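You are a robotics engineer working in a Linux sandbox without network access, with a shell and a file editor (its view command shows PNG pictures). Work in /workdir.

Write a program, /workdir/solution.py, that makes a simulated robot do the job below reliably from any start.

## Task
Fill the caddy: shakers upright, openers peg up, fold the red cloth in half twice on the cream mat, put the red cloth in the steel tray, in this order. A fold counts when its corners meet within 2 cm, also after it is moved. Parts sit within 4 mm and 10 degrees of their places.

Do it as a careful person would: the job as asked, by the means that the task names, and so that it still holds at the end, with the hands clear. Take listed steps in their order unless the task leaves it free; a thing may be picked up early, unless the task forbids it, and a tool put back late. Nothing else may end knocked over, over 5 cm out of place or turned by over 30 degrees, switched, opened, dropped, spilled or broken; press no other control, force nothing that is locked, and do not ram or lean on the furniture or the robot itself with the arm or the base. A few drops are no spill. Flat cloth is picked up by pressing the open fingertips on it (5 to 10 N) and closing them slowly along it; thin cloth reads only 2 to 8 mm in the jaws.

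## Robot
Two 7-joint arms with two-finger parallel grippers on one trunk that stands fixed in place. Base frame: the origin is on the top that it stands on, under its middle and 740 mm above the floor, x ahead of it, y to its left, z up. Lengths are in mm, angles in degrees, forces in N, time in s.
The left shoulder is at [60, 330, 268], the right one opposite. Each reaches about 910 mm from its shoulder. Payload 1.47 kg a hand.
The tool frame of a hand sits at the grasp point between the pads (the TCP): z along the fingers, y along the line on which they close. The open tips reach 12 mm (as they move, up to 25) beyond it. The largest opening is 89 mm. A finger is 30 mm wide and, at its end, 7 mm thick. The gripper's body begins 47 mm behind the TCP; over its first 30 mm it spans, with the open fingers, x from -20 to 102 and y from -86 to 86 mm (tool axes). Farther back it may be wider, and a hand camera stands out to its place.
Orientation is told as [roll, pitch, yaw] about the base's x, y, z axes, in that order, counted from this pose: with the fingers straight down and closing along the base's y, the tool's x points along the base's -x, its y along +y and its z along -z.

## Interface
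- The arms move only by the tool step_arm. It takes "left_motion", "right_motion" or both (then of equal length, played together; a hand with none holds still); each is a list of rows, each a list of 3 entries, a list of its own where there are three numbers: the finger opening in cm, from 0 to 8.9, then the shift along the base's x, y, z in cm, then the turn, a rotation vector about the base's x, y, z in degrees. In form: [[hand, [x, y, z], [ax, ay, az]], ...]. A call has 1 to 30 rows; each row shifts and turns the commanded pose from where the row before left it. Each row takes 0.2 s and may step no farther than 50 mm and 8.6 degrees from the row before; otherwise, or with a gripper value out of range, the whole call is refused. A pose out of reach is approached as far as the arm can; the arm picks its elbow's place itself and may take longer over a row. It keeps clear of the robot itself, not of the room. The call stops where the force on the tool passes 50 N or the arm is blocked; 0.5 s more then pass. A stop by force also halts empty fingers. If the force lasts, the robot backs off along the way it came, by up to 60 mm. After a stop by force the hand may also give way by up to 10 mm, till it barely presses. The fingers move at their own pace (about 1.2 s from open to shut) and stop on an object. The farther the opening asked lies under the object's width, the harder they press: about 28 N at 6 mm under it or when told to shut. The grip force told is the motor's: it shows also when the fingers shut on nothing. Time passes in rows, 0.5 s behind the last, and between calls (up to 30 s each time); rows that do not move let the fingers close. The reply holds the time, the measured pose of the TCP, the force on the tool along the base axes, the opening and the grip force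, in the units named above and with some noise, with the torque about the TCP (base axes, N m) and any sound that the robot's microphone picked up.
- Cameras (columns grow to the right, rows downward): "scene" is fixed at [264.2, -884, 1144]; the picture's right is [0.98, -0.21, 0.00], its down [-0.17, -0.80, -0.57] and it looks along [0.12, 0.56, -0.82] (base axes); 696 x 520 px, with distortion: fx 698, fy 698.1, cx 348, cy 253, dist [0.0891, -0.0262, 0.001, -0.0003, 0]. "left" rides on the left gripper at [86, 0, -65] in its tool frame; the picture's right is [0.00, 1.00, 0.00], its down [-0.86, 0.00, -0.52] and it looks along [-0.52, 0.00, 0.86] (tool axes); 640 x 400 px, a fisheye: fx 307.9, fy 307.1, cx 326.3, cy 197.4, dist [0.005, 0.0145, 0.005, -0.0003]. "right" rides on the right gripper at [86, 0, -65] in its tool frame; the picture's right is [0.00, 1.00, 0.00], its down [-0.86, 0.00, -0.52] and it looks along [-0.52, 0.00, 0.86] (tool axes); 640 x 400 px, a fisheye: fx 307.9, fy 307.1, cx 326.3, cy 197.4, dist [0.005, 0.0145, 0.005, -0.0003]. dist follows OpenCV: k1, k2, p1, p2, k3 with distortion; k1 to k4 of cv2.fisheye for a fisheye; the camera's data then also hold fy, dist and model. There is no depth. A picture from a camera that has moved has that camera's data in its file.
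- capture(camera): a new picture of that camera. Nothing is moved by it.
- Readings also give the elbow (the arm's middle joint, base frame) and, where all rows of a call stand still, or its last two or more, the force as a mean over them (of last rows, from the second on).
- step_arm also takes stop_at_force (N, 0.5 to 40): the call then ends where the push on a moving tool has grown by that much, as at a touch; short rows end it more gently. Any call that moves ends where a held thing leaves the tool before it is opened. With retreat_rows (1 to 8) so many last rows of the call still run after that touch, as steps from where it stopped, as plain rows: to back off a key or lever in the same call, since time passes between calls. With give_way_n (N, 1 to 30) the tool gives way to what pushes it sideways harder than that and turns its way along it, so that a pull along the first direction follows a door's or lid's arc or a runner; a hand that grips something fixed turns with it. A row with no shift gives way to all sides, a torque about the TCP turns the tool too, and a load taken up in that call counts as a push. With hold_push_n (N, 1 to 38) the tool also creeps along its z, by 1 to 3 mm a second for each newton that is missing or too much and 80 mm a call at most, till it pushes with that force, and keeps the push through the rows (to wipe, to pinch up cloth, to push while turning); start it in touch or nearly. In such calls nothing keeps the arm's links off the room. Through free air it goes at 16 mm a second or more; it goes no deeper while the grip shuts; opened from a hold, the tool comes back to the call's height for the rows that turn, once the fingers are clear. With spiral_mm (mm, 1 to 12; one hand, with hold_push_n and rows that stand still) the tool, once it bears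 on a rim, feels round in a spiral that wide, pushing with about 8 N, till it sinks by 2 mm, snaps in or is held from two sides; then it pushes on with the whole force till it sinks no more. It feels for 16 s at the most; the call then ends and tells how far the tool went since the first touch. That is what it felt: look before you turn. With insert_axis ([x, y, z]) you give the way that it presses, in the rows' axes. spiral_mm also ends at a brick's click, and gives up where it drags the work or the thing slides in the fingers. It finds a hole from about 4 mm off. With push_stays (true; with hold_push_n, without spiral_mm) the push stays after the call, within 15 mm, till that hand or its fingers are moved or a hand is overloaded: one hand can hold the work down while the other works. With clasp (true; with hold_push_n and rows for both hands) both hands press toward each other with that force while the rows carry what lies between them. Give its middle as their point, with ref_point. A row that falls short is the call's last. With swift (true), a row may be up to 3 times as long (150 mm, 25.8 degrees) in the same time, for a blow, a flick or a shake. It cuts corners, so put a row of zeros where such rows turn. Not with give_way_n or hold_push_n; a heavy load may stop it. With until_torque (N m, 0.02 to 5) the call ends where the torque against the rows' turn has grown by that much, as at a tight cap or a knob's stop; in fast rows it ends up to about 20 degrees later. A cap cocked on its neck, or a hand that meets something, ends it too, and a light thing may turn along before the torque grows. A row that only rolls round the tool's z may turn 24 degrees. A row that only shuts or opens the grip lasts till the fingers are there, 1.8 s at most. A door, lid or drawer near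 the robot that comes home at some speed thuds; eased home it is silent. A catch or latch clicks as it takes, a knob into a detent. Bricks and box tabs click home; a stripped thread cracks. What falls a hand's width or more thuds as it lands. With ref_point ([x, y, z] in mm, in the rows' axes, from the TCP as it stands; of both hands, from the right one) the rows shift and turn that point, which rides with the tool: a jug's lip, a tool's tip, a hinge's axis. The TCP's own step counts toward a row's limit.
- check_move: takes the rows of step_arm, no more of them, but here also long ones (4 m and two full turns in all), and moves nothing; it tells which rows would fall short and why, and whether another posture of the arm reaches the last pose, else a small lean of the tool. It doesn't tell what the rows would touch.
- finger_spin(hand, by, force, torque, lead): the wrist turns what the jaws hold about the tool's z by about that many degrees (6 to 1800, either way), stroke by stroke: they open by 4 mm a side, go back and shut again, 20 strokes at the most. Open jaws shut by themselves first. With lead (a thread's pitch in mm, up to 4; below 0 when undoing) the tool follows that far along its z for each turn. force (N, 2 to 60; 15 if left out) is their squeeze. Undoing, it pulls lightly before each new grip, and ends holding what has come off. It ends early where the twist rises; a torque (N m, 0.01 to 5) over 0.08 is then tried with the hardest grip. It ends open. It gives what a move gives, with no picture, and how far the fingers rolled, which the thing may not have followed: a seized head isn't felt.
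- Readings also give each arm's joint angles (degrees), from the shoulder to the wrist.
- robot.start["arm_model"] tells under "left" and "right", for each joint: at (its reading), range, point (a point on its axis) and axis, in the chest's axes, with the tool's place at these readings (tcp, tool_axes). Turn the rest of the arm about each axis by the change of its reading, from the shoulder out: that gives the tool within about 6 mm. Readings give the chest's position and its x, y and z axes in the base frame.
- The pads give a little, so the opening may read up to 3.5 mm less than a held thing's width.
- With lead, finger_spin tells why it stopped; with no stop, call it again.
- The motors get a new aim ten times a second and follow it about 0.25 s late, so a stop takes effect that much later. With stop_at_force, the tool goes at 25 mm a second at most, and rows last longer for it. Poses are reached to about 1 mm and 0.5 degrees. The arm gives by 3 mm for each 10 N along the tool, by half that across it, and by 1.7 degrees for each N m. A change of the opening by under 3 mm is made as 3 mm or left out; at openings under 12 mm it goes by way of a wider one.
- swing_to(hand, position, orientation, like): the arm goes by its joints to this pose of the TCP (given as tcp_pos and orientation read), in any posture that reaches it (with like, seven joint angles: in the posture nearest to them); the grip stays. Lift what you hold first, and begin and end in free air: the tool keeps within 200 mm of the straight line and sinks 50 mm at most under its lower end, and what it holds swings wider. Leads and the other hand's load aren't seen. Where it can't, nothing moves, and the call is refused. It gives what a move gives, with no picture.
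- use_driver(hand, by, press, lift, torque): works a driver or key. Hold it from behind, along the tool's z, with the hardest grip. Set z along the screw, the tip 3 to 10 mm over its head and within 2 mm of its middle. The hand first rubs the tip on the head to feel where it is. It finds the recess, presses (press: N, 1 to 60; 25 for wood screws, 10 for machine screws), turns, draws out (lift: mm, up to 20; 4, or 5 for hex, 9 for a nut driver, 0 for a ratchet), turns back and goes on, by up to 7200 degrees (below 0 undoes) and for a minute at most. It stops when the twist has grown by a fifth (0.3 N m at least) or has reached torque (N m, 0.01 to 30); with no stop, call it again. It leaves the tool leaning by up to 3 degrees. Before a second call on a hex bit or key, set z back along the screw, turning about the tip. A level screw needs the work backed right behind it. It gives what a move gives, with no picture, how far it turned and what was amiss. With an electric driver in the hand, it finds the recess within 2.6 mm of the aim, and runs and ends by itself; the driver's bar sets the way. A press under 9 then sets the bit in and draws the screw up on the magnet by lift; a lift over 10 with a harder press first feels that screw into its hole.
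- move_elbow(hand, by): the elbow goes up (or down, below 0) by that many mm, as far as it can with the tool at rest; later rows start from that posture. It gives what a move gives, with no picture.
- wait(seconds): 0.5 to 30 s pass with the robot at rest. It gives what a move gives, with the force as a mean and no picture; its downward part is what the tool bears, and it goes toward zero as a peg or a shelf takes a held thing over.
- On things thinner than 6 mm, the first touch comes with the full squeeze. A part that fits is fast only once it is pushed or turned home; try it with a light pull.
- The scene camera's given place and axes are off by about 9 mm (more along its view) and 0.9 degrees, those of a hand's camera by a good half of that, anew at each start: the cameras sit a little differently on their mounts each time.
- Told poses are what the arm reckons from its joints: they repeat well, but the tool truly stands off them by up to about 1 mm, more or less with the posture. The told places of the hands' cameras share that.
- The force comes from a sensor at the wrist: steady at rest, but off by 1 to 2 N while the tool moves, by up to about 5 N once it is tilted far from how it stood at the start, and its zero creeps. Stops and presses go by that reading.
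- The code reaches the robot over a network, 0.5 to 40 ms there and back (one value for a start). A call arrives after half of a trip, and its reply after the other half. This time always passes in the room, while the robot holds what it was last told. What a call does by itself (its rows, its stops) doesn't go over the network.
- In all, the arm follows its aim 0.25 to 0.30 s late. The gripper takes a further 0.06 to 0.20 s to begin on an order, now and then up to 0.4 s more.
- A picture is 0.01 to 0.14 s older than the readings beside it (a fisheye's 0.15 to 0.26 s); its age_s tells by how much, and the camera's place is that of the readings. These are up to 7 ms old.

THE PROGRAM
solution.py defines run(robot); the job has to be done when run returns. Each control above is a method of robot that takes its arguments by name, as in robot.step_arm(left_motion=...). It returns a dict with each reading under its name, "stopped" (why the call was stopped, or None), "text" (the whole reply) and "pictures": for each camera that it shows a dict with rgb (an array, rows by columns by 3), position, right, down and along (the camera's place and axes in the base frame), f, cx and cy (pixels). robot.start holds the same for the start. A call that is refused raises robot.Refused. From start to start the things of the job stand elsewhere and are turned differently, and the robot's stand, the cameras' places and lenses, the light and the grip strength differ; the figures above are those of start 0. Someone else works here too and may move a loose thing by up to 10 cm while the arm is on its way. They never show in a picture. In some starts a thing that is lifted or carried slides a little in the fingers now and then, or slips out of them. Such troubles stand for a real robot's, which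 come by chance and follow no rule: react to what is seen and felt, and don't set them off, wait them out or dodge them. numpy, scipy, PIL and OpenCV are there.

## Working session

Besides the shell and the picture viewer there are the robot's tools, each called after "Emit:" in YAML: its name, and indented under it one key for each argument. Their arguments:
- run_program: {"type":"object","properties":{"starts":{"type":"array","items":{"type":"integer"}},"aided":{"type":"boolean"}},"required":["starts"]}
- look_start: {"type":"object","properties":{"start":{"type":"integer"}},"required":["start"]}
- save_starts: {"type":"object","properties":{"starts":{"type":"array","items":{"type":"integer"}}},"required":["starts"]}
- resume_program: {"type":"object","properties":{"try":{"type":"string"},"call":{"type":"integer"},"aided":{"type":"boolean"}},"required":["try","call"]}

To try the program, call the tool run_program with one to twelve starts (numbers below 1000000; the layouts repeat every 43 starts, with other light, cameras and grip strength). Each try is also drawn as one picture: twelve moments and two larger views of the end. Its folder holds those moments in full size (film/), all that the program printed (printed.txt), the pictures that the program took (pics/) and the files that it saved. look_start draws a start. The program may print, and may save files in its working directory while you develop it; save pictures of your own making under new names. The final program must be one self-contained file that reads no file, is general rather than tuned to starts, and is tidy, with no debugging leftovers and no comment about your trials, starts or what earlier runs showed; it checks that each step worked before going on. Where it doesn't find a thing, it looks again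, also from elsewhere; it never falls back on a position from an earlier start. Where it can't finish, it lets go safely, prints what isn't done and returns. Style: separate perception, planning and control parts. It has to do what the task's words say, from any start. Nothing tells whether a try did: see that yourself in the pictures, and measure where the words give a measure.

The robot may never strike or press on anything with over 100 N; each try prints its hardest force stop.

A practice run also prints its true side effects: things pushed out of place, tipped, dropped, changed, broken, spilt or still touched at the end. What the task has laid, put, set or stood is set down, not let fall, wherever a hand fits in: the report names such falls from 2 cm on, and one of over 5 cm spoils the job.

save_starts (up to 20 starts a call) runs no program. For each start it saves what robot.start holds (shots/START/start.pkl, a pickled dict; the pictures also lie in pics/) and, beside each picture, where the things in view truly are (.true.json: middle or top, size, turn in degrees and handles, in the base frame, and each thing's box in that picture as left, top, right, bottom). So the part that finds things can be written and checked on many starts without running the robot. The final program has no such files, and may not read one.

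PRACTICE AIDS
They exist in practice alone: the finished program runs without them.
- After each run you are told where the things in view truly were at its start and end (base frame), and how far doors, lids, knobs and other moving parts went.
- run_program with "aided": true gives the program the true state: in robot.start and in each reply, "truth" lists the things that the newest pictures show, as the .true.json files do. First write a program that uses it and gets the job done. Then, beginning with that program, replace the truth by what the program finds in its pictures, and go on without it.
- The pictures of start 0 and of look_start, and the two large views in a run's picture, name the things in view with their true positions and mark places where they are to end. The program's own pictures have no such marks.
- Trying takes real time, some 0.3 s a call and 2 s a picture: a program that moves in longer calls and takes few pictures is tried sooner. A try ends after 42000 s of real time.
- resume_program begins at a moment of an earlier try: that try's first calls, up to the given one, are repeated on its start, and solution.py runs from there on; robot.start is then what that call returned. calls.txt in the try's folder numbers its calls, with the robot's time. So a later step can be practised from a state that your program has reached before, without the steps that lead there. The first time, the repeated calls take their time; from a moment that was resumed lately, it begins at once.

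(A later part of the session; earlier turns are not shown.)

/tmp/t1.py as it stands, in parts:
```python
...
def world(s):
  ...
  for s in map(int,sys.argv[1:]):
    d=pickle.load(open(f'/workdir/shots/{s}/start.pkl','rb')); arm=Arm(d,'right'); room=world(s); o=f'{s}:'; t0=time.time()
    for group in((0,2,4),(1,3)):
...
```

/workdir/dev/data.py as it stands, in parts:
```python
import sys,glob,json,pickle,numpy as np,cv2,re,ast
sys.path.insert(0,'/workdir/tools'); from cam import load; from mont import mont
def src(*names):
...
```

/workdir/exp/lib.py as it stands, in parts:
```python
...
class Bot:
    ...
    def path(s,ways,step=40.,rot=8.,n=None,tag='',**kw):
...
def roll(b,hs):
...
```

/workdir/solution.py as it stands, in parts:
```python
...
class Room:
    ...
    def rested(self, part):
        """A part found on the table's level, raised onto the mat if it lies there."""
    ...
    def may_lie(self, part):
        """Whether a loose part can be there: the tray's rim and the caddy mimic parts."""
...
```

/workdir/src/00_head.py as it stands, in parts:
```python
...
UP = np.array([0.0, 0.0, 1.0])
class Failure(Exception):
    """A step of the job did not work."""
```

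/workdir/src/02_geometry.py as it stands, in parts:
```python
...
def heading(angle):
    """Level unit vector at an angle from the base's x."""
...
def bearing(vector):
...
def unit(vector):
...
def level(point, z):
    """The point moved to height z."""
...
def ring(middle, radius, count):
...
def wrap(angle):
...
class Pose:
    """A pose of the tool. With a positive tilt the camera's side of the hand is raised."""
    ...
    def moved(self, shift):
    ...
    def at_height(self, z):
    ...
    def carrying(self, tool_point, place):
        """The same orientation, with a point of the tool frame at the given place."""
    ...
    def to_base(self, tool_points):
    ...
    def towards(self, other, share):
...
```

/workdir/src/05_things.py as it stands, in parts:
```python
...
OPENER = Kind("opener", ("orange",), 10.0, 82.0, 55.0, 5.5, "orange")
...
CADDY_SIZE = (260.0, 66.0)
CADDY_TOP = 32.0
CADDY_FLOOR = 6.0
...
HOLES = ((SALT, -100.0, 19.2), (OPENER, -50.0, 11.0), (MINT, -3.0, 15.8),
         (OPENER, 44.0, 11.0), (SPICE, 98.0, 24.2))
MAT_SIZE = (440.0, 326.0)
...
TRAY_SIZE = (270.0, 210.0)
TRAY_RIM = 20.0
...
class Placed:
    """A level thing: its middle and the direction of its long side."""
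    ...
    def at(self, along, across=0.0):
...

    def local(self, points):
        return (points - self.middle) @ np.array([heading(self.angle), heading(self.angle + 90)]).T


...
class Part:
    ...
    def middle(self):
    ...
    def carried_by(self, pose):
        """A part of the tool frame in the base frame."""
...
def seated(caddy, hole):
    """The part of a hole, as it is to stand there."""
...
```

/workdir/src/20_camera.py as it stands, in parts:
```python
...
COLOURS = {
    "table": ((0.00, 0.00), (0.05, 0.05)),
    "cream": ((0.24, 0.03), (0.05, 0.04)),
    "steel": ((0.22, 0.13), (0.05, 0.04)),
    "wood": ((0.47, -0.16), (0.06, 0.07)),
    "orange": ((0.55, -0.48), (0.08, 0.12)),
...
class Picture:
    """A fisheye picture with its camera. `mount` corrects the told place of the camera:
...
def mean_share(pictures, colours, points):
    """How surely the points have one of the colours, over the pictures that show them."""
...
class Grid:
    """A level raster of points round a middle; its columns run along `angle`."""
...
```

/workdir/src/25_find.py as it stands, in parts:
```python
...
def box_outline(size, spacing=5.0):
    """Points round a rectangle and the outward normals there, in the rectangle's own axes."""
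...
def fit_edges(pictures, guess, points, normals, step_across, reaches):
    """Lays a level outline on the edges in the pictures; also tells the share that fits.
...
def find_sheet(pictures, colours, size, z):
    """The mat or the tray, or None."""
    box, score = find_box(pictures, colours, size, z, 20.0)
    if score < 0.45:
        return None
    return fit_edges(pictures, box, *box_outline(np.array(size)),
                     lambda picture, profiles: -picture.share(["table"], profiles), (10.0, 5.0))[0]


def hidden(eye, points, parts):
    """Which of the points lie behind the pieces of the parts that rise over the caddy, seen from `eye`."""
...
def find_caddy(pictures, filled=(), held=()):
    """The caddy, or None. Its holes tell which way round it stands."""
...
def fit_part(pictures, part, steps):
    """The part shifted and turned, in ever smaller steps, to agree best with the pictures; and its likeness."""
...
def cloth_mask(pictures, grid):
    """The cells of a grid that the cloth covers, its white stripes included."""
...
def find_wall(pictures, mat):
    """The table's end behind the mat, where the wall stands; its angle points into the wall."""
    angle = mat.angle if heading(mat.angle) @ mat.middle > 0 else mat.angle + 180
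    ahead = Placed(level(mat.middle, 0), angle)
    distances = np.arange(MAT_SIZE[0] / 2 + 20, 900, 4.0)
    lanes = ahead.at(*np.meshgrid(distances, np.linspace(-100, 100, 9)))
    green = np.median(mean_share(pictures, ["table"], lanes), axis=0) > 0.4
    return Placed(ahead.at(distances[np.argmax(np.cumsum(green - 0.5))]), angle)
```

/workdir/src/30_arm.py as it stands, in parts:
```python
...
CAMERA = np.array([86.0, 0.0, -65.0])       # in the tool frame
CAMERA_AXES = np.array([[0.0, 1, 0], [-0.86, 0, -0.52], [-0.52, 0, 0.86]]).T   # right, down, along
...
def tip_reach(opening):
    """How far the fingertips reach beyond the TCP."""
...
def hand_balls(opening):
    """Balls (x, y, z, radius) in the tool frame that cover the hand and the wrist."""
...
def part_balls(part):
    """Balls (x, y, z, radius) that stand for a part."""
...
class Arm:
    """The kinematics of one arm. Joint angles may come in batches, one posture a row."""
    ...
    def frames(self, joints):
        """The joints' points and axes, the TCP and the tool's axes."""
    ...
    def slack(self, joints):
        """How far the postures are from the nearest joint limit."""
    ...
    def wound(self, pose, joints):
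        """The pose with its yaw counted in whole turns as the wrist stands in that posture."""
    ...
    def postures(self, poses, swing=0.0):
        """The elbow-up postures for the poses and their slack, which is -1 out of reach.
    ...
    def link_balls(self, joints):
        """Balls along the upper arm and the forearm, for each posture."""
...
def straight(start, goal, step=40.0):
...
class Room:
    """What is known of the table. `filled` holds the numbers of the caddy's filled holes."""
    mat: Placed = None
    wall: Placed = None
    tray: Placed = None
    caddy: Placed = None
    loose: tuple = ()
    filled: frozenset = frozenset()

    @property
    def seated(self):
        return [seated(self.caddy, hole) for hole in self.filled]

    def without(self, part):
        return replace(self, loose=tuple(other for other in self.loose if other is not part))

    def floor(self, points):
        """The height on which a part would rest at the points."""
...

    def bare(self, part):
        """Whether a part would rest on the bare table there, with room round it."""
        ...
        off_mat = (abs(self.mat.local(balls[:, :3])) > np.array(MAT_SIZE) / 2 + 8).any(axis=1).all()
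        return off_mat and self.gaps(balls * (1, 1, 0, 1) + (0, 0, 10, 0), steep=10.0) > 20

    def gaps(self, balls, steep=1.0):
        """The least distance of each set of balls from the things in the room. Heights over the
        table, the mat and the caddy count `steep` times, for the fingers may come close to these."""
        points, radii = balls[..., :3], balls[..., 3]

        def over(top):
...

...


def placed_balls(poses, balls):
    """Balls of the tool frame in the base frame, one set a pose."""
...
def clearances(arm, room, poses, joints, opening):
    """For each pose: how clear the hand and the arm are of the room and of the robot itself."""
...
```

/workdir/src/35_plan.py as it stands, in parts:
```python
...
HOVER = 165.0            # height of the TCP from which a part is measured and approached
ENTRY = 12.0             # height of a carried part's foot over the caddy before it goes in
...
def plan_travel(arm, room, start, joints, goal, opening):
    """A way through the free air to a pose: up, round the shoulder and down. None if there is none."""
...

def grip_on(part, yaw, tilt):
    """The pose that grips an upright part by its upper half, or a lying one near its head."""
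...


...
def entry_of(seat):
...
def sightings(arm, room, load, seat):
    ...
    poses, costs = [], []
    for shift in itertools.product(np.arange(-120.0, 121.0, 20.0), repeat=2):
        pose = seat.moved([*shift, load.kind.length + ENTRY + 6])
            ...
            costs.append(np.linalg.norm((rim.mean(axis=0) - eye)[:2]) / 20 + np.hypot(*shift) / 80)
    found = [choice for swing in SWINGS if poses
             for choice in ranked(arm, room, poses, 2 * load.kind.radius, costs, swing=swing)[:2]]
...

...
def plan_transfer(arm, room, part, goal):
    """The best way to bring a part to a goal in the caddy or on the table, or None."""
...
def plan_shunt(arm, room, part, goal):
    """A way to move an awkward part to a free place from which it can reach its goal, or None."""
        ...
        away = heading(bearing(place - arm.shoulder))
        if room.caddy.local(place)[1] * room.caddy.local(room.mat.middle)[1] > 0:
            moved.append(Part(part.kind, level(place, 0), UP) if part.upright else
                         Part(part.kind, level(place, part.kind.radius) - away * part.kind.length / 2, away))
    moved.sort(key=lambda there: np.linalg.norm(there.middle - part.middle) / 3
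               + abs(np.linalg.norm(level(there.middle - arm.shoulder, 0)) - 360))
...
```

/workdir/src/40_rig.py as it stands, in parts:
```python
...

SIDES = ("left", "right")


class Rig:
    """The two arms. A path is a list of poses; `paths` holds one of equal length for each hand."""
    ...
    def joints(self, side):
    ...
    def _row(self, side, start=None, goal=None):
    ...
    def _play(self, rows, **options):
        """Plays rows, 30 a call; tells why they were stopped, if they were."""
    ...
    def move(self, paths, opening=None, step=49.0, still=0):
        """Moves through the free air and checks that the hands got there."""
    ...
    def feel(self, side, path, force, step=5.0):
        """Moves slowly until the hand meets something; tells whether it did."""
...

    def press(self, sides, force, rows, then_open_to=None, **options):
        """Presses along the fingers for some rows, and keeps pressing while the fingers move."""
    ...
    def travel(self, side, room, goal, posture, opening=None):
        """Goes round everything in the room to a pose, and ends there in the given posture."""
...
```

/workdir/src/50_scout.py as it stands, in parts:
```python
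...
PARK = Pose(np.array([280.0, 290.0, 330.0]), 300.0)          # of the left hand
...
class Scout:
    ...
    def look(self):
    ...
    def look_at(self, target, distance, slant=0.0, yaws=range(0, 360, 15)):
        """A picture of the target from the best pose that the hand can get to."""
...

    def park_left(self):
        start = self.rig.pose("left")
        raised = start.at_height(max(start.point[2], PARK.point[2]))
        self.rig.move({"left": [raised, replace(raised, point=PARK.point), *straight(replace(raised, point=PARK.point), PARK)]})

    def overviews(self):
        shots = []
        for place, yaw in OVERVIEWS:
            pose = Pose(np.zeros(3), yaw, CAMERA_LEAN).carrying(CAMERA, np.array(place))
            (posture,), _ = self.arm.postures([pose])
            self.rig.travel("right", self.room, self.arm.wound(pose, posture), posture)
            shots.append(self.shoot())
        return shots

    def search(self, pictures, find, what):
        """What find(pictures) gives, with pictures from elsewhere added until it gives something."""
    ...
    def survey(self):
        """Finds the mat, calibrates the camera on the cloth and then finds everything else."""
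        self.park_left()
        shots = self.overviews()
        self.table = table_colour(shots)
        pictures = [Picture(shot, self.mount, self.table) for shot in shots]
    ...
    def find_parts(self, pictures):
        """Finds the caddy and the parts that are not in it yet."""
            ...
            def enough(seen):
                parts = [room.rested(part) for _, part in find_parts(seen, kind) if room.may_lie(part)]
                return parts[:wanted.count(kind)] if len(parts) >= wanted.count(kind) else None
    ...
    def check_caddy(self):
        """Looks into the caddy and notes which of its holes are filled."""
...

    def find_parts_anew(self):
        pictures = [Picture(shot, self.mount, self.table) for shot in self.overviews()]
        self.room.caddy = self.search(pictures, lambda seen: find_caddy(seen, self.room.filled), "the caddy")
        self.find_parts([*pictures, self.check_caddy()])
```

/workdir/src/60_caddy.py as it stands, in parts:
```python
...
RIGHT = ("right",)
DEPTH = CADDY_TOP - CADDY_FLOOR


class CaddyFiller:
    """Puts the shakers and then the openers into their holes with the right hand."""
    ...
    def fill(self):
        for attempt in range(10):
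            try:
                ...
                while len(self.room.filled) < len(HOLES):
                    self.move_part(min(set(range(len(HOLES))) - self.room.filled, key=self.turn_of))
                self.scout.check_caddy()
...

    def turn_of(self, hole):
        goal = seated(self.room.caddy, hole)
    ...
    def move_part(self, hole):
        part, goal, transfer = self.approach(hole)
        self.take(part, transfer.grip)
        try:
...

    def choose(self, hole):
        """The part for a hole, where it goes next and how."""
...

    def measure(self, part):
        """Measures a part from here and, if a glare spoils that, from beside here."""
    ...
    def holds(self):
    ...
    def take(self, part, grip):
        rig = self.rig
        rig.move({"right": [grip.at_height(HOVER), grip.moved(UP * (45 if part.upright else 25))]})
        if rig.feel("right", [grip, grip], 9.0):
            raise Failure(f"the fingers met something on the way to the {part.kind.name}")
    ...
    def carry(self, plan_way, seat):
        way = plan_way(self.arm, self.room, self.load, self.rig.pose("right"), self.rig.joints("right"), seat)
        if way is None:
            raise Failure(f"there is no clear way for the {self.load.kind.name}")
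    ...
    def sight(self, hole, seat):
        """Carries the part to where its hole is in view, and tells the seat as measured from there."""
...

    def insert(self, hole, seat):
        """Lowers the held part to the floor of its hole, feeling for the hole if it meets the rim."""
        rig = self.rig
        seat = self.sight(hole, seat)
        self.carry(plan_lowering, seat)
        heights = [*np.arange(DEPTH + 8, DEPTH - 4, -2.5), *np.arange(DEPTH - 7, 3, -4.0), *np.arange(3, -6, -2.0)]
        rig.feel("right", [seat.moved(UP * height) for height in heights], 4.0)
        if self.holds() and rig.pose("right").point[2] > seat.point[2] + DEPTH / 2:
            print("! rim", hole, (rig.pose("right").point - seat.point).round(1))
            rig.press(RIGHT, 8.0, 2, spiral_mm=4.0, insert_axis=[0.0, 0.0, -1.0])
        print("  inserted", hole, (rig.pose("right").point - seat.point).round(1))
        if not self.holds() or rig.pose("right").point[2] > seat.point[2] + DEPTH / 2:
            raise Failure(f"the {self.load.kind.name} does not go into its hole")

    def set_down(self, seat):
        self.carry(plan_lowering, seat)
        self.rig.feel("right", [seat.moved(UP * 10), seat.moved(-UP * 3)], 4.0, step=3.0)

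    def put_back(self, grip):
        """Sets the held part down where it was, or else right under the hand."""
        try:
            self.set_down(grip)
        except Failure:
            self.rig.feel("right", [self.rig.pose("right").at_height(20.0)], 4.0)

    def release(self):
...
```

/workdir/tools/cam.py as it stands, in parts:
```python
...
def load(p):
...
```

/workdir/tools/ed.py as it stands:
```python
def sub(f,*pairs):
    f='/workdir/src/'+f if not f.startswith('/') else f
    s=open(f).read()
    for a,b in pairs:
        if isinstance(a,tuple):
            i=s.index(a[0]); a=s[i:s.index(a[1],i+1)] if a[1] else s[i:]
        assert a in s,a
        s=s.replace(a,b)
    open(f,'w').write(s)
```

```bash
cd /workdir; cat > /tmp/e4.py <<'E'
import sys; sys.path.insert(0,'/workdir/tools')
from ed import sub
sub('05_things.py',('''    def local(self, points):''','''    def corners(self, size):
        return self.at(*(np.array([[-1, 1, 1, -1], [-1, -1, 1, 1]]) * np.array(size)[:, None] / 2))

    def local(self, points):'''))
sub('30_arm.py',
('''    """What is known of the table. `filled` holds the numbers of the caddy's filled holes."""''',
'''    """What is known of the table. `filled` holds the numbers of the caddy's filled holes;
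    with an `allowance` the things count as that much smaller."""'''),
('    filled: frozenset = frozenset()\n','    filled: frozenset = frozenset()\n    allowance: float = 0.0\n'),
('''    def bare(self, part):''','''    def inland(self, point):
        """How far at least a point is from the table's edge, going by what stands on the table."""
        corners = np.concatenate([self.mat.corners(MAT_SIZE), self.tray.corners(TRAY_SIZE),
                                  self.caddy.corners(CADDY_SIZE)])
        return cv2.pointPolygonTest(cv2.convexHull(corners[:, :2].astype(np.float32)), point[:2].tolist(), True)

    def bare(self, part):'''),
('''        return off_mat and self.gaps(''','''        return off_mat and self.inland(part.middle) > 25 and self.gaps('''),
('points, radii = balls[..., :3], balls[..., 3]\n','points, radii = balls[..., :3], balls[..., 3] - self.allowance\n'))
sub('35_plan.py',
(('    for shift in itertools.product(np.arange(-120.0','    found = [choice'),'''    shifts = np.arange(-120.0, 121.0, 20.0)
    for x, y, rise in itertools.product(shifts, shifts, (0.0, 54.0)):
        pose = entry_of(seat).moved([x, y, rise])
        eye, held = pose.to_base(CAMERA), load.carried_by(pose)
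        right, down, along = ((rim - eye) @ pose.axes @ CAMERA_AXES).T
        if ((abs(right) < 0.8 * along).all() and (abs(down / along + 0.2) < 0.4).all()
                and not hidden(eye, rim, [held, *room.seated]).any() and room.gaps(part_balls(held)) > ENTRY - 3):
            poses.append(pose)
            costs.append(np.linalg.norm((rim.mean(axis=0) - eye)[:2]) / 20 + np.hypot(x, y) / 80 + rise / 25
                         + max(25 - room.inland(held.foot), 0) / 20)
'''),
('''        if room.caddy.local(place)[1] * room.caddy.local(room.mat.middle)[1] > 0:
            moved.append(Part(part.kind, level(place, 0), UP) if part.upright else
                         Part(part.kind, level(place, part.kind.radius) - away * part.kind.length / 2, away))
''','''        moved.append(Part(part.kind, level(place, 0), UP) if part.upright else
                     Part(part.kind, level(place, part.kind.radius) - away * part.kind.length / 2, away))
'''))
sub('50_scout.py',
(('    def park_left','    def overviews'),'''    def park_left(self):
        start = self.rig.pose("left")
        raised = start.at_height(max(start.point[2], PARK.point[2]))
        aside = replace(raised, point=PARK.point)
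        self.rig.move({"left": [raised, aside, *straight(aside, PARK)]})

    def unwind(self):
        """Turns the right hand away from the end of its wrist's range."""
        start = self.rig.pose("right")
        turn = self.arm.sense * np.clip(self.rig.joints("right")[6], -80, 80)
        self.rig.move({"right": [replace(start, yaw=start.yaw + turn)]})

'''),
('        self.park_left()\n','        self.park_left()\n        self.unwind()\n'),
('[room.rested(part) for _, part in find_parts(seen, kind) if room.may_lie(part)]','find_parts(seen, kind, room.floor)'),
(('    def find_parts_anew',None),'''    def find_parts_anew(self):
        """Looks for the caddy and the parts again, first where the hand is."""
        pictures = []
        try:
            pictures.append(self.look_at(level(self.rig.pose("right").point, 0), 300.0))
        except Failure as failure:
            print(f"A look was left out: {failure}")
        pictures += [Picture(shot, self.mount, self.table) for shot in self.overviews()]
        self.room.caddy = self.search(pictures, lambda seen: find_caddy(seen, self.room.filled), "the caddy")
        self.find_parts([*pictures, self.check_caddy()])
'''))
sub('60_caddy.py',
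('DEPTH = CADDY_TOP - CADDY_FLOOR\n','''DEPTH = CADDY_TOP - CADDY_FLOOR
# Where the hole is felt for, along and across the hand: a part may have slid in the fingers.
PROBES = ((0, 0), (2, 0), (-2, 0), (4, 0), (-4, 0), (0, 1.6), (0, -1.6), (6, 0), (-6, 0))
'''),
('range(10):','range(14):'),
('self.move_part(min(set(range(len(HOLES))) - self.room.filled, key=self.turn_of))','self.move_part()'),
(('    def turn_of','        self.take(part'),'''    def move_part(self):
        hole, part, goal, transfer = self.approach()
'''),
(('    def choose','    def measure'),'''    def choose(self):
        """The next hole, its part, where that goes now and how. Shakers come before openers."""
        goals = {hole: seated(self.room.caddy, hole) for hole in range(len(HOLES)) if hole not in self.room.filled}
        holes = sorted(goals, key=lambda hole: np.linalg.norm(goals[hole].foot - self.arm.shoulder))
        for openers in (False, True):
            jobs = [(hole, part) for hole in holes for part in self.room.loose
                    if part.kind is goals[hole].kind and (part.kind is OPENER) == openers]
            for hole, part in jobs:
                if (transfer := plan_transfer(self.arm, self.room, part, goals[hole])) is not None:
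                    return hole, part, goals[hole], transfer
            for hole, part in jobs:
                if (shunt := plan_shunt(self.arm, self.room, part, goals[hole])) is not None:
                    return hole, part, *shunt
        raise Failure(f"the hand cannot get at the {goals[holes[0]].kind.name}")

    def approach(self):
        """Brings the open hand over the next part and measures it from there."""
        for _ in range(4):
            hole, part, goal, transfer = self.choose()
            self.rig.travel("right", self.room, transfer.grip.at_height(HOVER), transfer.joints, transfer.opening)
            seen = self.measure(part)
            print("  seen", part.kind.name, part.foot.round(1), seen and (seen.foot.round(1), round(float(bearing(seen.axis) - bearing(part.axis)), 1)))
            if seen is None:
                break
            self.room.loose = (*self.room.without(part).loose, seen)
            turn = wrap(bearing(seen.axis) - bearing(part.axis))
            if np.linalg.norm(seen.middle - part.middle) < 8 and abs(turn) < 12:
                grip = grip_on(seen, transfer.grip.yaw + turn, transfer.grip.tilt)
                return hole, seen, goal, replace(transfer, grip=grip)
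        raise Failure(f"the {part.kind.name} is not where it was")

'''),
('''grip.moved(UP * (45 if part.upright else 25))]})
''','''grip.moved(UP * (45 if part.upright else 25))]}, still=1)
        seen, score = fit_part([self.scout.look()], part, (4.0, 2.0))
        print("  again", round(score, 2), (seen.middle - part.middle).round(1))
        if score < 0.45 or np.linalg.norm(seen.middle - part.middle) > 9:
            raise Failure(f"the {part.kind.name} has moved")
'''),
('''        way = plan_way(self.arm, self.room, self.load, self.rig.pose("right"), self.rig.joints("right"), seat)
''','''        room = replace(self.room, allowance=1.5)
        way = plan_way(self.arm, room, self.load, self.rig.pose("right"), self.rig.joints("right"), seat)
'''),
(('    def insert','    def set_down'),'''    def insert(self, hole, seat):
        """Lowers the held part to the floor of its hole, and tries beside there if it meets the rim."""
        rig = self.rig
        seat = self.sight(hole, seat)
        self.carry(plan_lowering, seat)
        for along, across in PROBES:
            aim = seat.moved(heading(seat.yaw) * along + heading(seat.yaw + 90) * across)
            rig.move({"right": [aim.at_height(rig.pose("right").point[2])]})
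            if self.sinks(aim) or self.sinks(aim):
                print("  inserted", hole, (rig.pose("right").point - seat.point).round(1))
                return
            print("! rim", hole, along, across, (rig.pose("right").point - seat.point).round(1))
            rig.move({"right": [rig.pose("right").moved(UP * 6)]})
        raise Failure(f"the {self.load.kind.name} does not go into its hole")

    def sinks(self, seat):
        """Lowers the held part until it meets something; tells whether that is the floor of its hole."""
        heights = [*np.arange(DEPTH + 8, DEPTH - 5, -1.7), *np.arange(DEPTH - 8, 3, -4.0), *np.arange(3, -6, -2.0)]
        now = self.rig.pose("right").point[2] - seat.point[2]
        self.rig.feel("right", [seat.moved(UP * height) for height in heights if height < now], 4.0)
        if not self.holds():
            raise Failure(f"the {self.load.kind.name} slipped out of the fingers")
        return self.rig.pose("right").point[2] < seat.point[2] + DEPTH / 2

'''))
sub('40_rig.py',(('    def press','    def grip'),'''    def press(self, sides, force, rows, then_open_to=None):
        """Presses along the fingers for some rows, and keeps pressing while the fingers move."""
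        motions = {side: [self._row(side)] * rows for side in sides}
        if then_open_to is not None:
            self.opening.update(dict.fromkeys(sides, then_open_to))
            motions = {side: [*motions[side], self._row(side)] for side in sides}
        return self._play(motions, hold_push_n=force)

'''))
E
python3 /tmp/e4.py; (python3 /tmp/t1.py $(seq 0 2 42) > /tmp/o1 &  python3 /tmp/t1.py $(seq 1 2 41) > /tmp/o2; wait); cat /tmp/o1 /tmp/o2 | grep -c . ; cat /tmp/o1 /tmp/o2 | grep "NONE\|SHUNT"; cat /tmp/o1 | awk '{print $NF}' | tr '\n' ' '; head -3 /tmp/o1; cat exp/lib.py | head -120
```

```text
43
20: salt[t-12 y180>177 s0 d130] mint[t0 y180>177 s0 d130] spic[t0 y170>177 s0 d130] open[t-25 y229>307 s0 d80] open[SHUNT[ 406. -254.   10.]t0 y192>192 s0 d145] 8.3
31: salt[t-32 y200>180 s0 d0] mint[t-32 y230>180 s0 d0] spic[t0 y190>190 s0 d10] open[t-25 y186>270 s0 d90] open[SHUNT[ 409. -220.   10.]t20 y179>198 s-25 d18] 10.3
9.9 8.0 7.2 12.0 8.1 9.2 6.1 6.8 6.0 6.0 8.3 12.0 8.7 8.3 6.4 6.7 6.3 7.3 6.8 5.7 5.2 8.2 0: salt[t-32 y230>184 s0 d0] mint[t-22 y240>184 s0 d0] spic[t-22 y190>184 s0 d0] open[t-25 y183>274 s0 d90] open[t-25 y188>274 s0 d90] 9.9
2: salt[t-32 y250>166 s0 d170] mint[t-12 y180>166 s0 d170] spic[t0 y180>176 s0 d0] open[t-30 y153>86 s0 d90] open[t-25 y179>266 s0 d90] 8.0
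4: salt[t0 y170>163 s0 d120] mint[t0 y180>173 s0 d130] spic[t-22 y180>183 s0 d140] open[t-25 y224>313 s0 d90] open[t-25 y226>313 s0 d90] 7.2
import numpy as np, pickle, time
from scipy.spatial.transform import Rotation as Rot
R0=np.diag([-1.,1.,-1.])
def ori2R(o): return Rot.from_euler('xyz',o,degrees=True).as_matrix()@R0
def R2ori(R): return Rot.from_matrix(R@R0).as_euler('xyz',degrees=True)
def down(yaw,tilt=0.,roll=0.):
    # tilt>0: camera side up
    return Rot.from_euler('z',yaw,degrees=True).as_matrix()@Rot.from_euler('y',tilt,degrees=True).as_matrix()@Rot.from_euler('x',roll,degrees=True).as_matrix()@R0
class Bot:
    def __init__(s,robot):
        s.r=robot; s.last=robot.start; s.grip={h:min(89.,robot.start[h+'_width']) for h in('left','right')}; s.log=[]; s.truth={}
        s.note(robot.start,'start')
    def note(s,rep,tag):
        s.last=rep
        for t in (rep.get('truth') or {}).get('things',[]) if isinstance(rep.get('truth'),dict) else (rep.get('truth') or []):
            s.truth.setdefault(t['name'],[])
        s.log.append((tag,{k:v for k,v in rep.items() if k!='pictures'}))
        return rep
    def pos(s,h): return np.array(s.last[h+'_tcp_pos'],float)
    def R(s,h): return ori2R(s.last[h+'_orientation'])
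    def show(s,tag,hs=('left','right')):
        r=s.last
        print(f"[{r['time']:.1f}] {tag} stopped={r['stopped']}",' | '.join(f"{h[0]} p{r[h+'_tcp_pos']} o{r[h+'_orientation']} F{r[h+'_wrist_force']} w{r[h+'_width']} g{r[h+'_finger_force']}" for h in hs))
    def rows(s,h,way,n):
        p,R,g=s.pos(h),s.R(h),s.grip[h]; out=[]
        for (p1,R1,g1),k in zip(way,n):
            p1=p if p1 is None else np.array(p1,float); R1=R if R1 is None else R1; g1=g if g1 is None else g1
            rv=Rot.from_matrix(R1@R.T).as_rotvec(degrees=True)/k; d=(p1-p)/k/10
            for i in range(k): out.append([float(g+(g1-g)*(i+1)/k)/10,d.tolist(),rv.tolist()])
            p,R,g=p1,R1,g1
        s.grip[h]=g
        return out
    def path(s,ways,step=40.,rot=8.,n=None,tag='',**kw):
        if n is None:
            m=len(next(iter(ways.values()))); n=[1]*m
            for h,way in ways.items():
                p,R=s.pos(h),s.R(h)
                for i,(p1,R1,g1) in enumerate(way):
                    p1=p if p1 is None else np.array(p1,float); R1=R if R1 is None else R1
                    n[i]=max(n[i],int(np.ceil(np.linalg.norm(p1-p)/step)),int(np.ceil(np.degrees(Rot.from_matrix(R1@R.T).magnitude())/rot))); p,R=p1,R1
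        rows={h:s.rows(h,w,n) for h,w in ways.items()}
        N=sum(n)
        for i in range(0,N,30):
            t=time.time()
            rep=s.note(s.r.step_arm(**{h+'_motion':r[i:i+30] for h,r in rows.items()},**kw),tag)
            s.show(tag+f' ({time.time()-t:.1f}s real)',list(ways))
            if rep['stopped']: break
        return rep
    def go(s,h,p=None,R=None,g=None,**kw):
        if isinstance(kw.get('n'),int): kw['n']=[kw['n']]
        return s.path({h:[(p,R,g)]},**kw)
    def cap(s,c):
        rep=s.r.capture(camera=c); s.log.append(('cap',{k:v for k,v in rep.items() if k!='pictures'})); s.caprep=rep
        return rep['pictures'][c]
    def save(s): pickle.dump(s.log,open('log.pkl','wb'))
def cloth(b):
    t=[t for t in b.caprep.get('truth',[]) if t['name']=='red cloth']
    print('   TRUTH',t and {k:v for k,v in t[0].items() if k not in('name','box')}); return t[0] if t else None
def roll(b,hs):
    n=max(int(np.ceil(abs(a)/23)) for a in hs.values())
    rep=b.note(b.r.step_arm(**{h+'_motion':[[b.grip[h]/10,[0,0,0],[0,0,a/n]]]*n for h,a in hs.items()}),'roll'); b.show('roll')
def both(b,l,r,**kw): return b.path({'left':l,'right':r},**kw)
def face(b,yaws):
    d={}
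    for h,y in yaws.items():
        j7=b.last[h+'_joint angles'][6]; sg=1 if h=='left' else -1
        a=(y-b.last[h+'_orientation'][2])%360
        d[h]=min((a,a-360),key=lambda a:abs(j7+sg*a))
    roll(b,d)
```

```bash
cd /workdir; cat exp/e4.py
```

```text
UP=np.array([0,0,1.])
def pinch(b,P,RR,w,F,z0=70):
    b.path({h:[([*P[h][:2],z0],RR[h],w),([*P[h][:2],35],RR[h],w)] for h in P},step=49)
    b.path({h:[(None,None,None),(None,None,13)] for h in P},n=[4,1],hold_push_n=F,tag='gather')
    b.path({h:[(None,None,0),(None,None,0)] for h in P},n=[1,1],tag='shut')
def liftlay(b,RR,h,d,end,rl,look=False):
    P={k:b.pos(k) for k in RR}; d=np.array([*d,0.]); ax=np.cross(UP,d)
    def pose(k,s,z,a):
        Q=Rot.from_rotvec(ax*a,degrees=True).as_matrix()@RR[k]
        tip=np.array([*P[k][:2],0])+d*s+UP*z
        return (tip-Q[:,2]*25,Q,0)
    s0=end-h-35
    if look:
        b.path({k:[pose(k,0,45,0)] for k in RR},n=[3],tag='lift0'); b.cap('right'); cloth(b)
        b.path({k:[pose(k,s0,h+15,0)] for k in RR},n=[7],tag='lift')
    else: b.path({k:[pose(k,0,40,0),pose(k,s0,h+15,0)] for k in RR},n=[2,7],tag='lift')
    if b.last['stopped']: b.cap('scene'); raise SystemExit
    if look: b.cap('right'); cloth(b)
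    b.path({k:[pose(k,s0+35,h-15,0),pose(k,end-20,22,rl),pose(k,end,14,rl)] for k in RR},n=[3,8,2],tag='lay')
    b.path({k:[(None,None,25),(b.pos(k)+d*25+UP*20,None,25),(b.pos(k)+d*25+UP*130,RR[k],40)] for k in RR},n=[1,2,4],tag='release')
    for k in RR: b.cap(k)
    return cloth(b)
def run(robot):
    b=Bot(robot); v=VAR[tuple(robot.start['left_tcp_pos'])]; print(v)
    T={t['name']:t for t in robot.start['truth']}
    nl,nr,fr,fl=np.array(T['red cloth']['own_corners']); cy=(nl+nr+fr+fl)[1]/4
    face(b,{'left':270,'right':90})
    both(b,[([400,200,200],None,48)],[([400,-150,200],None,48)],step=49)
    RR={'left':down(270),'right':down(90)}
    pinch(b,{'left':(nl+fl)/2+[0,-24,0],'right':(nr+fr)/2+[0,22,0]},RR,48,7)
    t=liftlay(b,RR,191,(1,0),100,15)
    k=np.array(t['corners']); o=np.array(t['own_corners']); my=o[:,1].mean(); x0=max(o[:2,0].mean(),o[2:,0].mean()); x1=np.sort(k[:,0])[2:].mean()
    both(b,[([x1-18,my+100,150],None,v['w2'])],[([x0+15,my-100,150],None,v['w2'])],step=49)
    face(b,{'left':180,'right':0})
    RR={'left':down(180),'right':down(0)}
    P={'left':[x1-18,my],'right':[x0+15,my]}
    pinch(b,P,RR,v['w2'],v['F'])
    b.cap('right'); cloth(b)
    if not 4<b.last['right_width']<11:
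        b.path({'right':[(b.pos('right')+UP*6,None,0),(None,None,v['w2'])]},n=[1,1],tag='reopen')
        b.cap('right'); cloth(b)
        pinch(b,{'right':P['right']},RR,v['w2'],v['F'],40)
        b.cap('right'); cloth(b)
    t=liftlay(b,RR,141,(0,-1),70,10,True)
    k=np.array(t['corners']); y0=np.sort(k[:,1])[:2].mean(); xm=k[:,0].mean()
    both(b,[([400,250,200],None,40)],[([xm,y0,150],None,60)],step=49)
    RR={'right':down(0)}
    pinch(b,{'right':[xm,y0+22]},RR,60,8,80)
    b.cap('right'); cloth(b)
    tx,ty=T['tray']['top'][:2]; p=b.pos('right')
    if v['mode']=='drag':
        z=25+v['z']; way=[]
        p0=p[:2]; p3=np.array([tx,ty-70]); p1=p0+[60,-30]; p2=p3+[0,200]
        for u in np.linspace(0,1,17)[1:]:
            q=(1-u)**3*p0+3*u*(1-u)**2*p1+3*u*u*(1-u)*p2+u**3*p3
            way.append(([*q,min(z,35+u*8*30) if u<.99 else 45],down(40*np.sin(np.pi*u)),0))
        b.path({'right':way[:9]},n=[1]*9,tag='drag'); b.cap('scene'); b.cap('right'); cloth(b)
        b.path({'right':way[9:]},n=[1]*7,tag='drag'); b.cap('right'); cloth(b)
    else:
        b.path({'right':[(p+UP*40,None,0),([p[0],p[1],200],None,0),([tx,ty+100,200],None,0),(None,None,0)]},n=[2,5,10,2],tag='carry'); b.cap('scene'); b.cap('right'); cloth(b)
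        b.path({'right':[([tx,ty+75,170],None,0),([tx,ty-50,48],None,0),([tx,ty-70,42],None,0)]},n=[2,8,2],tag='lay'); b.cap('right'); cloth(b)
    p=b.pos('right')
    b.path({'right':[(None,None,25),(p+[0,-12,25],None,25),(p+[0,40,170],None,60)]},n=[1,2,4],tag='release')
    b.cap('right'); b.cap('scene'); cloth(b)
    b.save()
```

```bash
cd /workdir; cat > /tmp/t10.py <<'E'
exec(open('/tmp/t1.py').read().split("if __name__")[0])
d=pickle.load(open('/workdir/shots/0/start.pkl','rb')); arm=Arm(d,'right')
for p in((320,-89,40),(228,-83,30),(153,-8,180),(391,-89,40)):
    print(p)
    for sw in(-75,-50,-25,0,25,50,75):
        j,s=arm.postures([Pose(np.array(p,float),45)],sw); print('   ',sw,j[0].round().astype(int),s.round(),arm.frames(j)[0][0,3].round())
L={}
for s in range(43):
    r=world(s); L.setdefault((tuple(r.mat.middle[:2].round()),round(r.mat.angle)),[]).append((s,r.mat.local(r.tray.middle).round().tolist(),round(wrap(r.tray.angle-r.mat.angle)),r.mat.local(r.caddy.middle).round().tolist()))
for k,v in L.items(): print(k,len(v),v[:5])
E
python3 /tmp/t10.py | sed 's/np.float64//g'
```

```text
(320, -89, 40)
    -75 [119   4 -75 153   9  27 171] [4.] [  87. -274.  559.]
    -50 [ 93   2 -50 153   3  26 176] [-1.] [  98. -286.  560.]
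    -25 [ 68   1 -25 153   1  26 177] [-2.] [ 100. -289.  560.]
    0 [ 43   1   0 153   0  26 178] [-3.] [ 102. -291.  560.]
    25 [ 18   1  25 153  -1  26 179] [-4.] [ 104. -292.  560.]
    50 [ -8   2  50 153  -3  26 180] [-5.] [ 107. -296.  560.]
    75 [ -34    4   75  153   -9   27 -175] [-0.] [ 118. -307.  559.]
(228, -83, 30)
    -75 [ 123  -16  -75  162  -37   27 -143] [19.] [ 140. -361.  553.]
    -50 [ 102   -9  -50  163  -17   23 -157] [18.] [ 101. -332.  563.]
    -25 [  79   -7  -25  164   -7   22 -164] [11.] [  84. -320.  564.]
    0 [  56   -6    0  164    0   22 -169] [6.] [  72. -312.  565.]
    25 [  33   -7   25  164    7   22 -174] [1.] [  60. -304.  564.]
    50 [ 10  -9  50 163  17  23 179] [-4.] [  42. -292.  563.]
    75 [-11 -16  75 162  37  27 165] [10.] [   1. -267.  553.]
(153, -8, 180)
    -75 [ 149  -48  -75  144  -56   64 -101] [-1.] [ 264. -392.  476.]
    -50 [ 128  -36  -50  146  -31   63 -125] [35.] [ 182. -420.  524.]
    -25 [ 100  -25  -25  148  -13   56 -141] [33.] [  96. -408.  553.]
    0 [  74  -23    0  148    0   55 -151] [24.] [  41. -394.  558.]
    25 [  48  -25   25  148   13   56 -162] [13.] [ -13. -376.  553.]
    50 [  20  -36   50  146   31   63 -177] [-2.] [ -92. -341.  524.]
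    75 [ -1 -48  75 144  56  64 159] [-1.] [-146. -274.  476.]
(391, -89, 40)
    -75 [113  38 -75 137  55  47 132] [43.] [  33. -133.  490.]
    -50 [ 88  15 -50 141  22  31 155] [20.] [ 104. -223.  542.]
    -25 [ 62  10 -25 142   9  29 164] [11.] [ 126. -252.  548.]
    0 [ 36   9   0 142   0  29 171] [4.] [ 140. -271.  549.]
    25 [ 10  10  25 142  -9  29 178] [-3.] [ 154. -290.  548.]
    50 [ -16   15   50  141  -22   31 -173] [2.] [ 175. -321.  542.]
    75 [ -41   38   75  137  -55   47 -150] [25.] [ 239. -416.  490.]
(((429.0), (30.0)), 0) 14 [(0, [211.0, -296.0], -3, [-78.0, -366.0]), (1, [200.0, -287.0], 0, [-107.0, -364.0]), (3, [200.0, -287.0], 0, [-97.0, -374.0]), (8, [215.0, -300.0], -3, [-104.0, -378.0]), (11, [203.0, -299.0], -1, [-83.0, -377.0])]
(((429.0), (-20.0)), 0) 4 [(2, [216.0, -305.0], 1, [-134.0, -365.0]), (6, [213.0, -299.0], 0, [-167.0, -385.0]), (17, [197.0, -303.0], 1, [-141.0, -368.0]), (39, [204.0, -300.0], -2, [-129.0, -357.0])]
(((353.0), (-29.0)), 45) 8 [(4, [200.0, -286.0], 0, [-162.0, -340.0]), (7, [206.0, -292.0], -1, [-90.0, -351.0]), (10, [205.0, -305.0], 1, [-139.0, -368.0]), (20, [204.0, -304.0], -1, [-81.0, -371.0]), (25, [199.0, -287.0], 0, [-166.0, -364.0])]
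(((379.0), (-20.0)), 0) 3 [(5, [207.0, -292.0], 1, [-101.0, -375.0]), (18, [200.0, -287.0], 0, [-89.0, -351.0]), (21, [202.0, -285.0], 6, [-108.0, -367.0])]
(((282.0), (-29.0)), 45) 4 [(9, [203.0, -295.0], -1, [-106.0, -368.0]), (12, [201.0, -287.0], 0, [-153.0, -349.0]), (19, [201.0, -287.0], 0, [-90.0, -356.0]), (34, [208.0, -301.0], 3, [-202.0, -366.0])]
(((282.0), (42.0)), 45) 5 [(13, [213.0, -301.0], -3, [-112.0, -375.0]), (23, [173.0, -305.0], 0, [-300.0, -362.0]), (24, [206.0, -286.0], 5, [-89.0, -375.0]), (26, [206.0, -297.0], -4, [-114.0, -359.0]), (40, [200.0, -305.0], -1, [-190.0, -326.0])]
(((379.0), (30.0)), 0) 2 [(14, [209.0, -306.0], 0, [-104.0, -371.0]), (35, [200.0, -287.0], 0, [-91.0, -365.0])]
(((429.0), (-70.0)), 0) 3 [(22, [187.0, -285.0], 0, [-136.0, -368.0]), (29, [181.0, -287.0], 5, [-122.0, -358.0]), (41, [200.0, -287.0], 0, [-114.0, -371.0])]
```

```bash
cd /workdir; cat >> src/05_things.py <<'E'


@dataclass(frozen=True)
class Cloth:
    """The cloth as seen from above: its four corners, counterclockwise, and the points that it covers."""
    corners: np.ndarray
    points: np.ndarray

    @property
    def middle(self):
        return self.corners.mean(axis=0)

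    def halving(self, angle):
        """The ends of the line that halves the cloth in about that direction."""
        order = np.argsort(self.corners @ heading(angle))
        start, goal = self.corners[order[:2]].mean(axis=0), self.corners[order[2:]].mean(axis=0)
        line = Placed(start, bearing(goal - start))
        along, across = line.local(self.points).T
        return line.at(np.percentile(along[abs(across) < 20], (0.3, 99.7)))

    def size(self, angle):
        """The greater length of its two sides along a direction, and that of the two across it."""
        sides = np.roll(self.corners, 1, axis=0) - self.corners
        lengths = np.linalg.norm(sides, axis=1)[np.argsort(-abs(unit(sides) @ heading(angle)))]
        return np.array([lengths[:2].max(), lengths[2:].max()])
E
cat >> src/25_find.py <<'E'


def find_cloth(pictures, middle, z):
    """The cloth near a place, or None if the pictures do not show all of its corners."""
    grid = Grid(level(middle, z), (640, 640), 1.0)
    points = grid.points[cloth_mask(pictures, grid)]
    if len(points) < 5000:
        return None
    centre, _, angle = cv2.minAreaRect(points[:, :2].astype(np.float32))
    local = Placed(level(centre, z), angle).local(points)
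    corners = np.array([points[np.argsort(local @ sign)[-12:]].mean(axis=0)
                        for sign in ((-1, -1), (1, -1), (1, 1), (-1, 1))])
    round_corners = np.concatenate([ring(corner, 10.0, 8) for corner in corners])
    return Cloth(corners, points) if (mean_share(pictures, COLOURS, round_corners) > 0).all() else None
E
cat > src/37_fold.py <<'E'


# ---------------------------------------------------------------- planning: the cloth

SIDES = ("right", "left")
CLOTH_HOVER = 150.0
PINCH_HEIGHT = 35.0      # of the TCP, with the open fingertips just over the cloth


@dataclass(frozen=True)
class Fold:
    """One fold. Both hands pinch up the line that halves the cloth and lift it until the halves
    hang side by side; then they lay it down, with the crease ahead. Pairs are (right, left)."""
    turn: float          # the direction of laying, from the mat's long side
    flap: float          # the length of each half
    ends: tuple          # where the crease may end, along that direction from the mat's middle
    insets: tuple        # of the pinches from the cloth's edge
    leads: tuple         # of the pinches ahead of the halving line; a half that falls short needs more
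    opening: float
    force: float
    brush: float         # how far the hands go on while the hanging ends touch down
    drag: float          # how far they draw the ends over the mat after that
    lean: float          # of the fingers when they lay the crease down
    aside: float         # how far to their sides the hands get ready


FOLDS = (Fold(0.0, 191.0, (185.0, 160.0, 130.0), (22.0, 22.0), (-1.0, -4.0), 48.0, 7.0, 35.0, 0.0, 15.0, 50.0),
         Fold(-90.0, 141.0, (70.0, 100.0, 40.0, 10.0, 125.0), (15.0, 18.0), (-4.0, -4.0), 60.0, 16.0, 60.0, 10.0, 20.0, 130.0))


@dataclass(frozen=True)
class Stroke:
    """What one hand does with the cloth. `joints` is its posture at `ready`."""
    ready: Pose
    joints: np.ndarray
    pinch: Pose
    carry: list          # from the pinch to where it lets go
    leave: list


def tips_at(place, yaw, lean=0.0, direction=0.0):
    """The pose with the shut fingertips at a place, trailing behind a hand that goes in a direction."""
    return Pose(place, yaw, 0.0, lean * np.sign(wrap(yaw - direction))).carrying(UP * tip_reach(0), place)


def checked_stroke(arm, room, poses, opening, swing):
    """The stroke of (ready, pinch, carry, leave) and the balls that cover the arm along it, or None."""
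    ready, pinch, carry, leave = poses
    (joints,), (slack,) = arm.postures([ready], swing)
    way = [ready, pinch.at_height(CLOTH_HOVER), pinch, *carry, *leave, ready]
    way = [pose for start, goal in zip(way, way[1:]) for pose in (start.towards(goal, 0.5), goal)]
    path = arm.follow(joints, way) if slack > 5 else []
    if len(path) < len(way) or arm.slack(path).min() < 5 or clearances(arm, room, way, path, opening).min() < 4:
        return None
    balls = np.concatenate([placed_balls(way, hand_balls(opening)), arm.link_balls(path)], axis=1)
    return Stroke(arm.wound(ready, joints), joints, pinch, carry, leave), balls


def fold_poses(fold, pinch, yaw, direction, shift, aside):
    """The poses (ready, pinch, carry, leave) of a hand that brings the crease `shift` ahead."""
    def tips(ahead, height, lean=0.0):
        return tips_at(level(pinch + heading(direction) * ahead, height), yaw, lean, direction)

    top = shift - fold.flap - fold.brush - fold.drag
    carry = [tips(0, 40), tips(top, fold.flap + 15), tips(top + fold.brush, fold.flap - 15),
             tips(shift - 20, 22, fold.lean), tips(shift, 14, fold.lean)]
    leave = [tips(shift + 25, 34, fold.lean), tips(shift + 25, CLOTH_HOVER - 25)]
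    return Pose(level(pinch + aside, CLOTH_HOVER + 30), yaw), Pose(level(pinch, PINCH_HEIGHT), yaw), carry, leave


def apart(balls, others):
    gaps = np.linalg.norm(balls[:, :, None, :3] - others[:, None, :, :3], axis=-1)
    return (gaps - balls[:, :, None, 3] - others[:, None, :, 3]).min()


def plan_fold(arms, room, cloth, fold):
    """The strokes of both hands for a fold, or None."""
    ends = cloth.halving(room.mat.angle + fold.turn + 90)
    crease = bearing(ends[1] - ends[0])
    direction = crease - 90
    options = sorted(itertools.product((0, 180), (0, 8, -8, 16, -16), WIDE_SWINGS),
                     key=lambda option: option[0] / 100 + abs(option[1]) / 4 + abs(option[2]) / 30)
    for limit, end in itertools.product((10, len(options)), fold.ends):
        shift = end - (ends.mean(axis=0) - room.mat.middle) @ heading(direction)
        strokes = []
        for i, (side, inward) in enumerate(zip(SIDES, (1, -1))):
            pinch = ends[i] + heading(crease) * inward * fold.insets[i] + heading(direction) * fold.leads[i]
            aside = heading(room.mat.angle - 90 * inward) * fold.aside
            found = (checked_stroke(arms[side], room, fold_poses(fold, pinch, crease + 180 * i + flip + twist,
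                                                                 direction, shift, aside), fold.opening, swing)
                     for flip, twist, swing in options[:limit] if not flip or np.linalg.norm(ends[1] - ends[0]) > 250)
            strokes.append(list(itertools.islice(filter(None, found), 2)))
        for (right, right_balls), (left, left_balls) in itertools.product(*strokes):
            if apart(right_balls, left_balls) > 5:
                return {"right": right, "left": left}
    return None


@dataclass(frozen=True)
class Haul:
    """How the right hand draws the folded cloth into the tray by the middle of its crease."""
    inset: float = 22.0
    opening: float = 60.0
    force: float = 8.0
    height: float = 35.0     # of the fingertips on the way
    beyond: float = 30.0     # how far past the tray's middle they go


HAUL = Haul()


def plan_haul(arm, room, cloth):
    """The stroke that draws the cloth into the tray, or None."""
    ends = cloth.halving(room.mat.angle - 90)
    out, into = bearing(ends[1] - ends[0]), room.mat.angle - 90 + wrap(2 * (room.tray.angle - room.mat.angle)) / 2
    pinch, goal = ends[1] - heading(out) * HAUL.inset, room.tray.middle + heading(into) * HAUL.beyond
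    handles = np.array([pinch, pinch + heading(bearing(goal - pinch) + 25) * 70, goal - heading(into) * 170, goal])
    shares = np.linspace(0, 1, 13)[:, None]
    curve = np.hstack([(1 - shares) ** 3, 3 * shares * (1 - shares) ** 2, 3 * shares ** 2 * (1 - shares), shares ** 3]) @ handles
    courses = np.array([wrap(bearing(step) - out) for step in np.diff(curve, axis=0)])
    for follow, swing, turn in itertools.product((0.8, 0.4, 0.0), WIDE_SWINGS, (90, -90)):
        yaw = out + turn
        yaws = yaw + np.r_[courses[:-1] * follow * np.minimum(np.arange(1, 12) / 3, 1), wrap(into - out)]
        carry = [tips_at(level(pinch, HAUL.height - 10), yaw),
                 *(tips_at(level(place, HAUL.height), along) for place, along in zip(curve[1:], yaws))]
        carry.append(carry[-1].at_height(TRAY_RIM + 22))
        leave = [carry[-1].moved(heading(into) * 12 + UP * 25), carry[-1].at_height(CLOTH_HOVER)]
        poses = Pose(level(pinch, CLOTH_HOVER + 30), yaw), Pose(level(pinch, PINCH_HEIGHT), yaw), carry, leave
        if (found := checked_stroke(arm, replace(room, tray=None), poses, HAUL.opening, swing)) is not None:
            return {"right": found[0]}
    return None
E
python3 - <<'E'
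import sys; sys.path.insert(0,'/workdir/tools')
from ed import sub
sub('40_rig.py',('SIDES = ("left", "right")\n\n\n',''))
sub('25_find.py',('''    return fit_edges(pictures, box, *box_outline(np.array(size)),
''','''    box = replace(box, angle=box.angle if heading(box.angle) @ box.middle > 0 else box.angle + 180)
    return fit_edges(pictures, box, *box_outline(np.array(size)),
'''),('"""The mat or the tray, or None."""','"""The mat or the tray, with its angle pointing away from the robot; or None."""'),
('''    angle = mat.angle if heading(mat.angle) @ mat.middle > 0 else mat.angle + 180
    ahead = Placed(level(mat.middle, 0), angle)
''','''    ahead = Placed(level(mat.middle, 0), mat.angle)
'''),('np.cumsum(green - 0.5))]), angle)','np.cumsum(green - 0.5))]), mat.angle)'))
E
cat > /tmp/t11.py <<'E'
exec(open('/tmp/t1.py').read().split("if __name__")[0])
def rect(p,size):
    g=Grid(p.middle,size,2.0,p.angle); return Cloth(p.corners(size),g.points.reshape(-1,3))
for s in (0,2,5,14,22,4,9,13,23):
    d=pickle.load(open(f'/workdir/shots/{s}/start.pkl','rb')); arms={h:Arm(d,h) for h in SIDES}; room=replace(world(s),loose=(),filled=frozenset(range(5))); m=room.mat
    cloth=rect(Placed(level(m.middle,5.5),m.angle),(383,283)); o=f'{s} {m.middle[:2]} {m.angle:.0f}'; t0=time.time()
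    def desc(P): return ' '.join(f"{h[0]}:y{wrap(k.pinch.yaw-m.angle):.0f} s{k.joints[2]:.0f} j7 {k.joints[6]:.0f}" for h,k in P.items())+f" end{m.local(P['right'].carry[-1].point).round()}"
    for f,size in zip(FOLDS,((191,283),(191,141))):
        P=plan_fold(arms,room,cloth,f)
        if not P: o+=' NONE'; break
        o+='\n    '+desc(P)
        for h,k in P.items():
            if h=='left':
                pk=Pose(np.array([280.,290,330]),300.); (pj,),_=arms[h].postures([pk]); pk=arms[h].wound(pk,pj)
                if plan_travel(arms[h],room,pk,pj,k.ready,60) is None or plan_travel(arms[h],room,k.ready,k.joints,pk,60) is None: o+=' NOTRAVEL'
        e=np.mean([k.carry[-1].to_base(UP*25) for k in P.values()],0); cloth=rect(Placed(level(e-heading(m.angle+f.turn)*f.flap/2,8),m.angle),size)
    else:
        P=plan_haul(arms['right'],room,cloth); o+='\n    '+(desc(P)+str([round(wrap(p.yaw-m.angle)) for p in P['right'].carry]) if P else 'NOHAUL')
    print(o,round(time.time()-t0,1),flush=True)
E
python3 /tmp/t11.py
```

```text
0 [429.  30.] 0
    r:y90 s0 j7 117 l:y-90 s0 j7 110 end[ 190. -120.] NONE 6.3
2 [429. -20.] 0
    r:y90 s0 j7 111 l:y-90 s0 j7 116 end[ 190. -120.] NONE 7.8
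5 [379. -20.] 0
    r:y90 s0 j7 114 l:y-90 s0 j7 120 end[ 190. -120.] NONE 6.9
14 [379.  30.] 0
    r:y90 s0 j7 121 l:y-90 s0 j7 112 end[ 190. -120.] NONE 4.2
22 [429. -70.] 0
    r:y90 s0 j7 104 l:y-90 s0 j7 122 end[ 190. -120.] NONE 9.0
4 [353. -29.] 45
    r:y90 s0 j7 69 l:y90 s0 j7 10 end[ 190. -120.] NONE 4.3
9 [282. -29.] 45
    r:y90 s0 j7 73 l:y90 s0 j7 23 end[ 190. -120.] NONE 4.9
13 [282.  42.] 45
    r:y90 s0 j7 81 l:y90 s0 j7 15 end[ 190. -120.] NONE 5.4
23 [282.  42.] 45
    r:y90 s0 j7 81 l:y90 s0 j7 15 end[ 190. -120.] NONE 4.6
```

```bash
cd /workdir; cat > /tmp/t12.py <<'E'
exec(open('/tmp/t11.py').read().split("for s in (0")[0])
s=0
d=pickle.load(open(f'/workdir/shots/{s}/start.pkl','rb')); arms={h:Arm(d,h) for h in SIDES}; room=replace(world(s),loose=(),filled=frozenset(range(5))); m=room.mat
cloth=rect(Placed(level(m.at(90),8),m.angle),(191,283)); fold=FOLDS[1]
ends=cloth.halving(m.angle); print(ends); B=[]
for i,(side,inward) in enumerate(zip(SIDES,(1,-1))):
    pinch=ends[i]+heading(0)*inward*fold.insets[i]; poses=fold_poses(fold,pinch,180*i,-90,70,heading(-90*inward)*130)
    r=checked_stroke(arms[side],room,poses,60,0); print(side,r is not None); B.append(r[1])
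g=np.linalg.norm(B[0][:,:,None,:3]-B[1][:,None,:,:3],axis=-1)-B[0][:,:,None,3]-B[1][:,None,:,3]
print(g.min(axis=(1,2)).round()); k=np.unravel_index(g.argmin(),g.shape); print(k,B[0][k[0],k[1]],B[1][k[0],k[2]])
E
python3 /tmp/t12.py
```

```text
[[423.  30.   8.]
 [615.  30.   8.]]
right FalseTraceback (most recent call last):
  File "/tmp/t12.py", line 8, in <module>
    r=checked_stroke(arms[side],room,poses,60,0); print(side,r is not None); B.append(r[1])
                                                                                      ~^^^
TypeError: 'NoneType' object is not subscriptable
```

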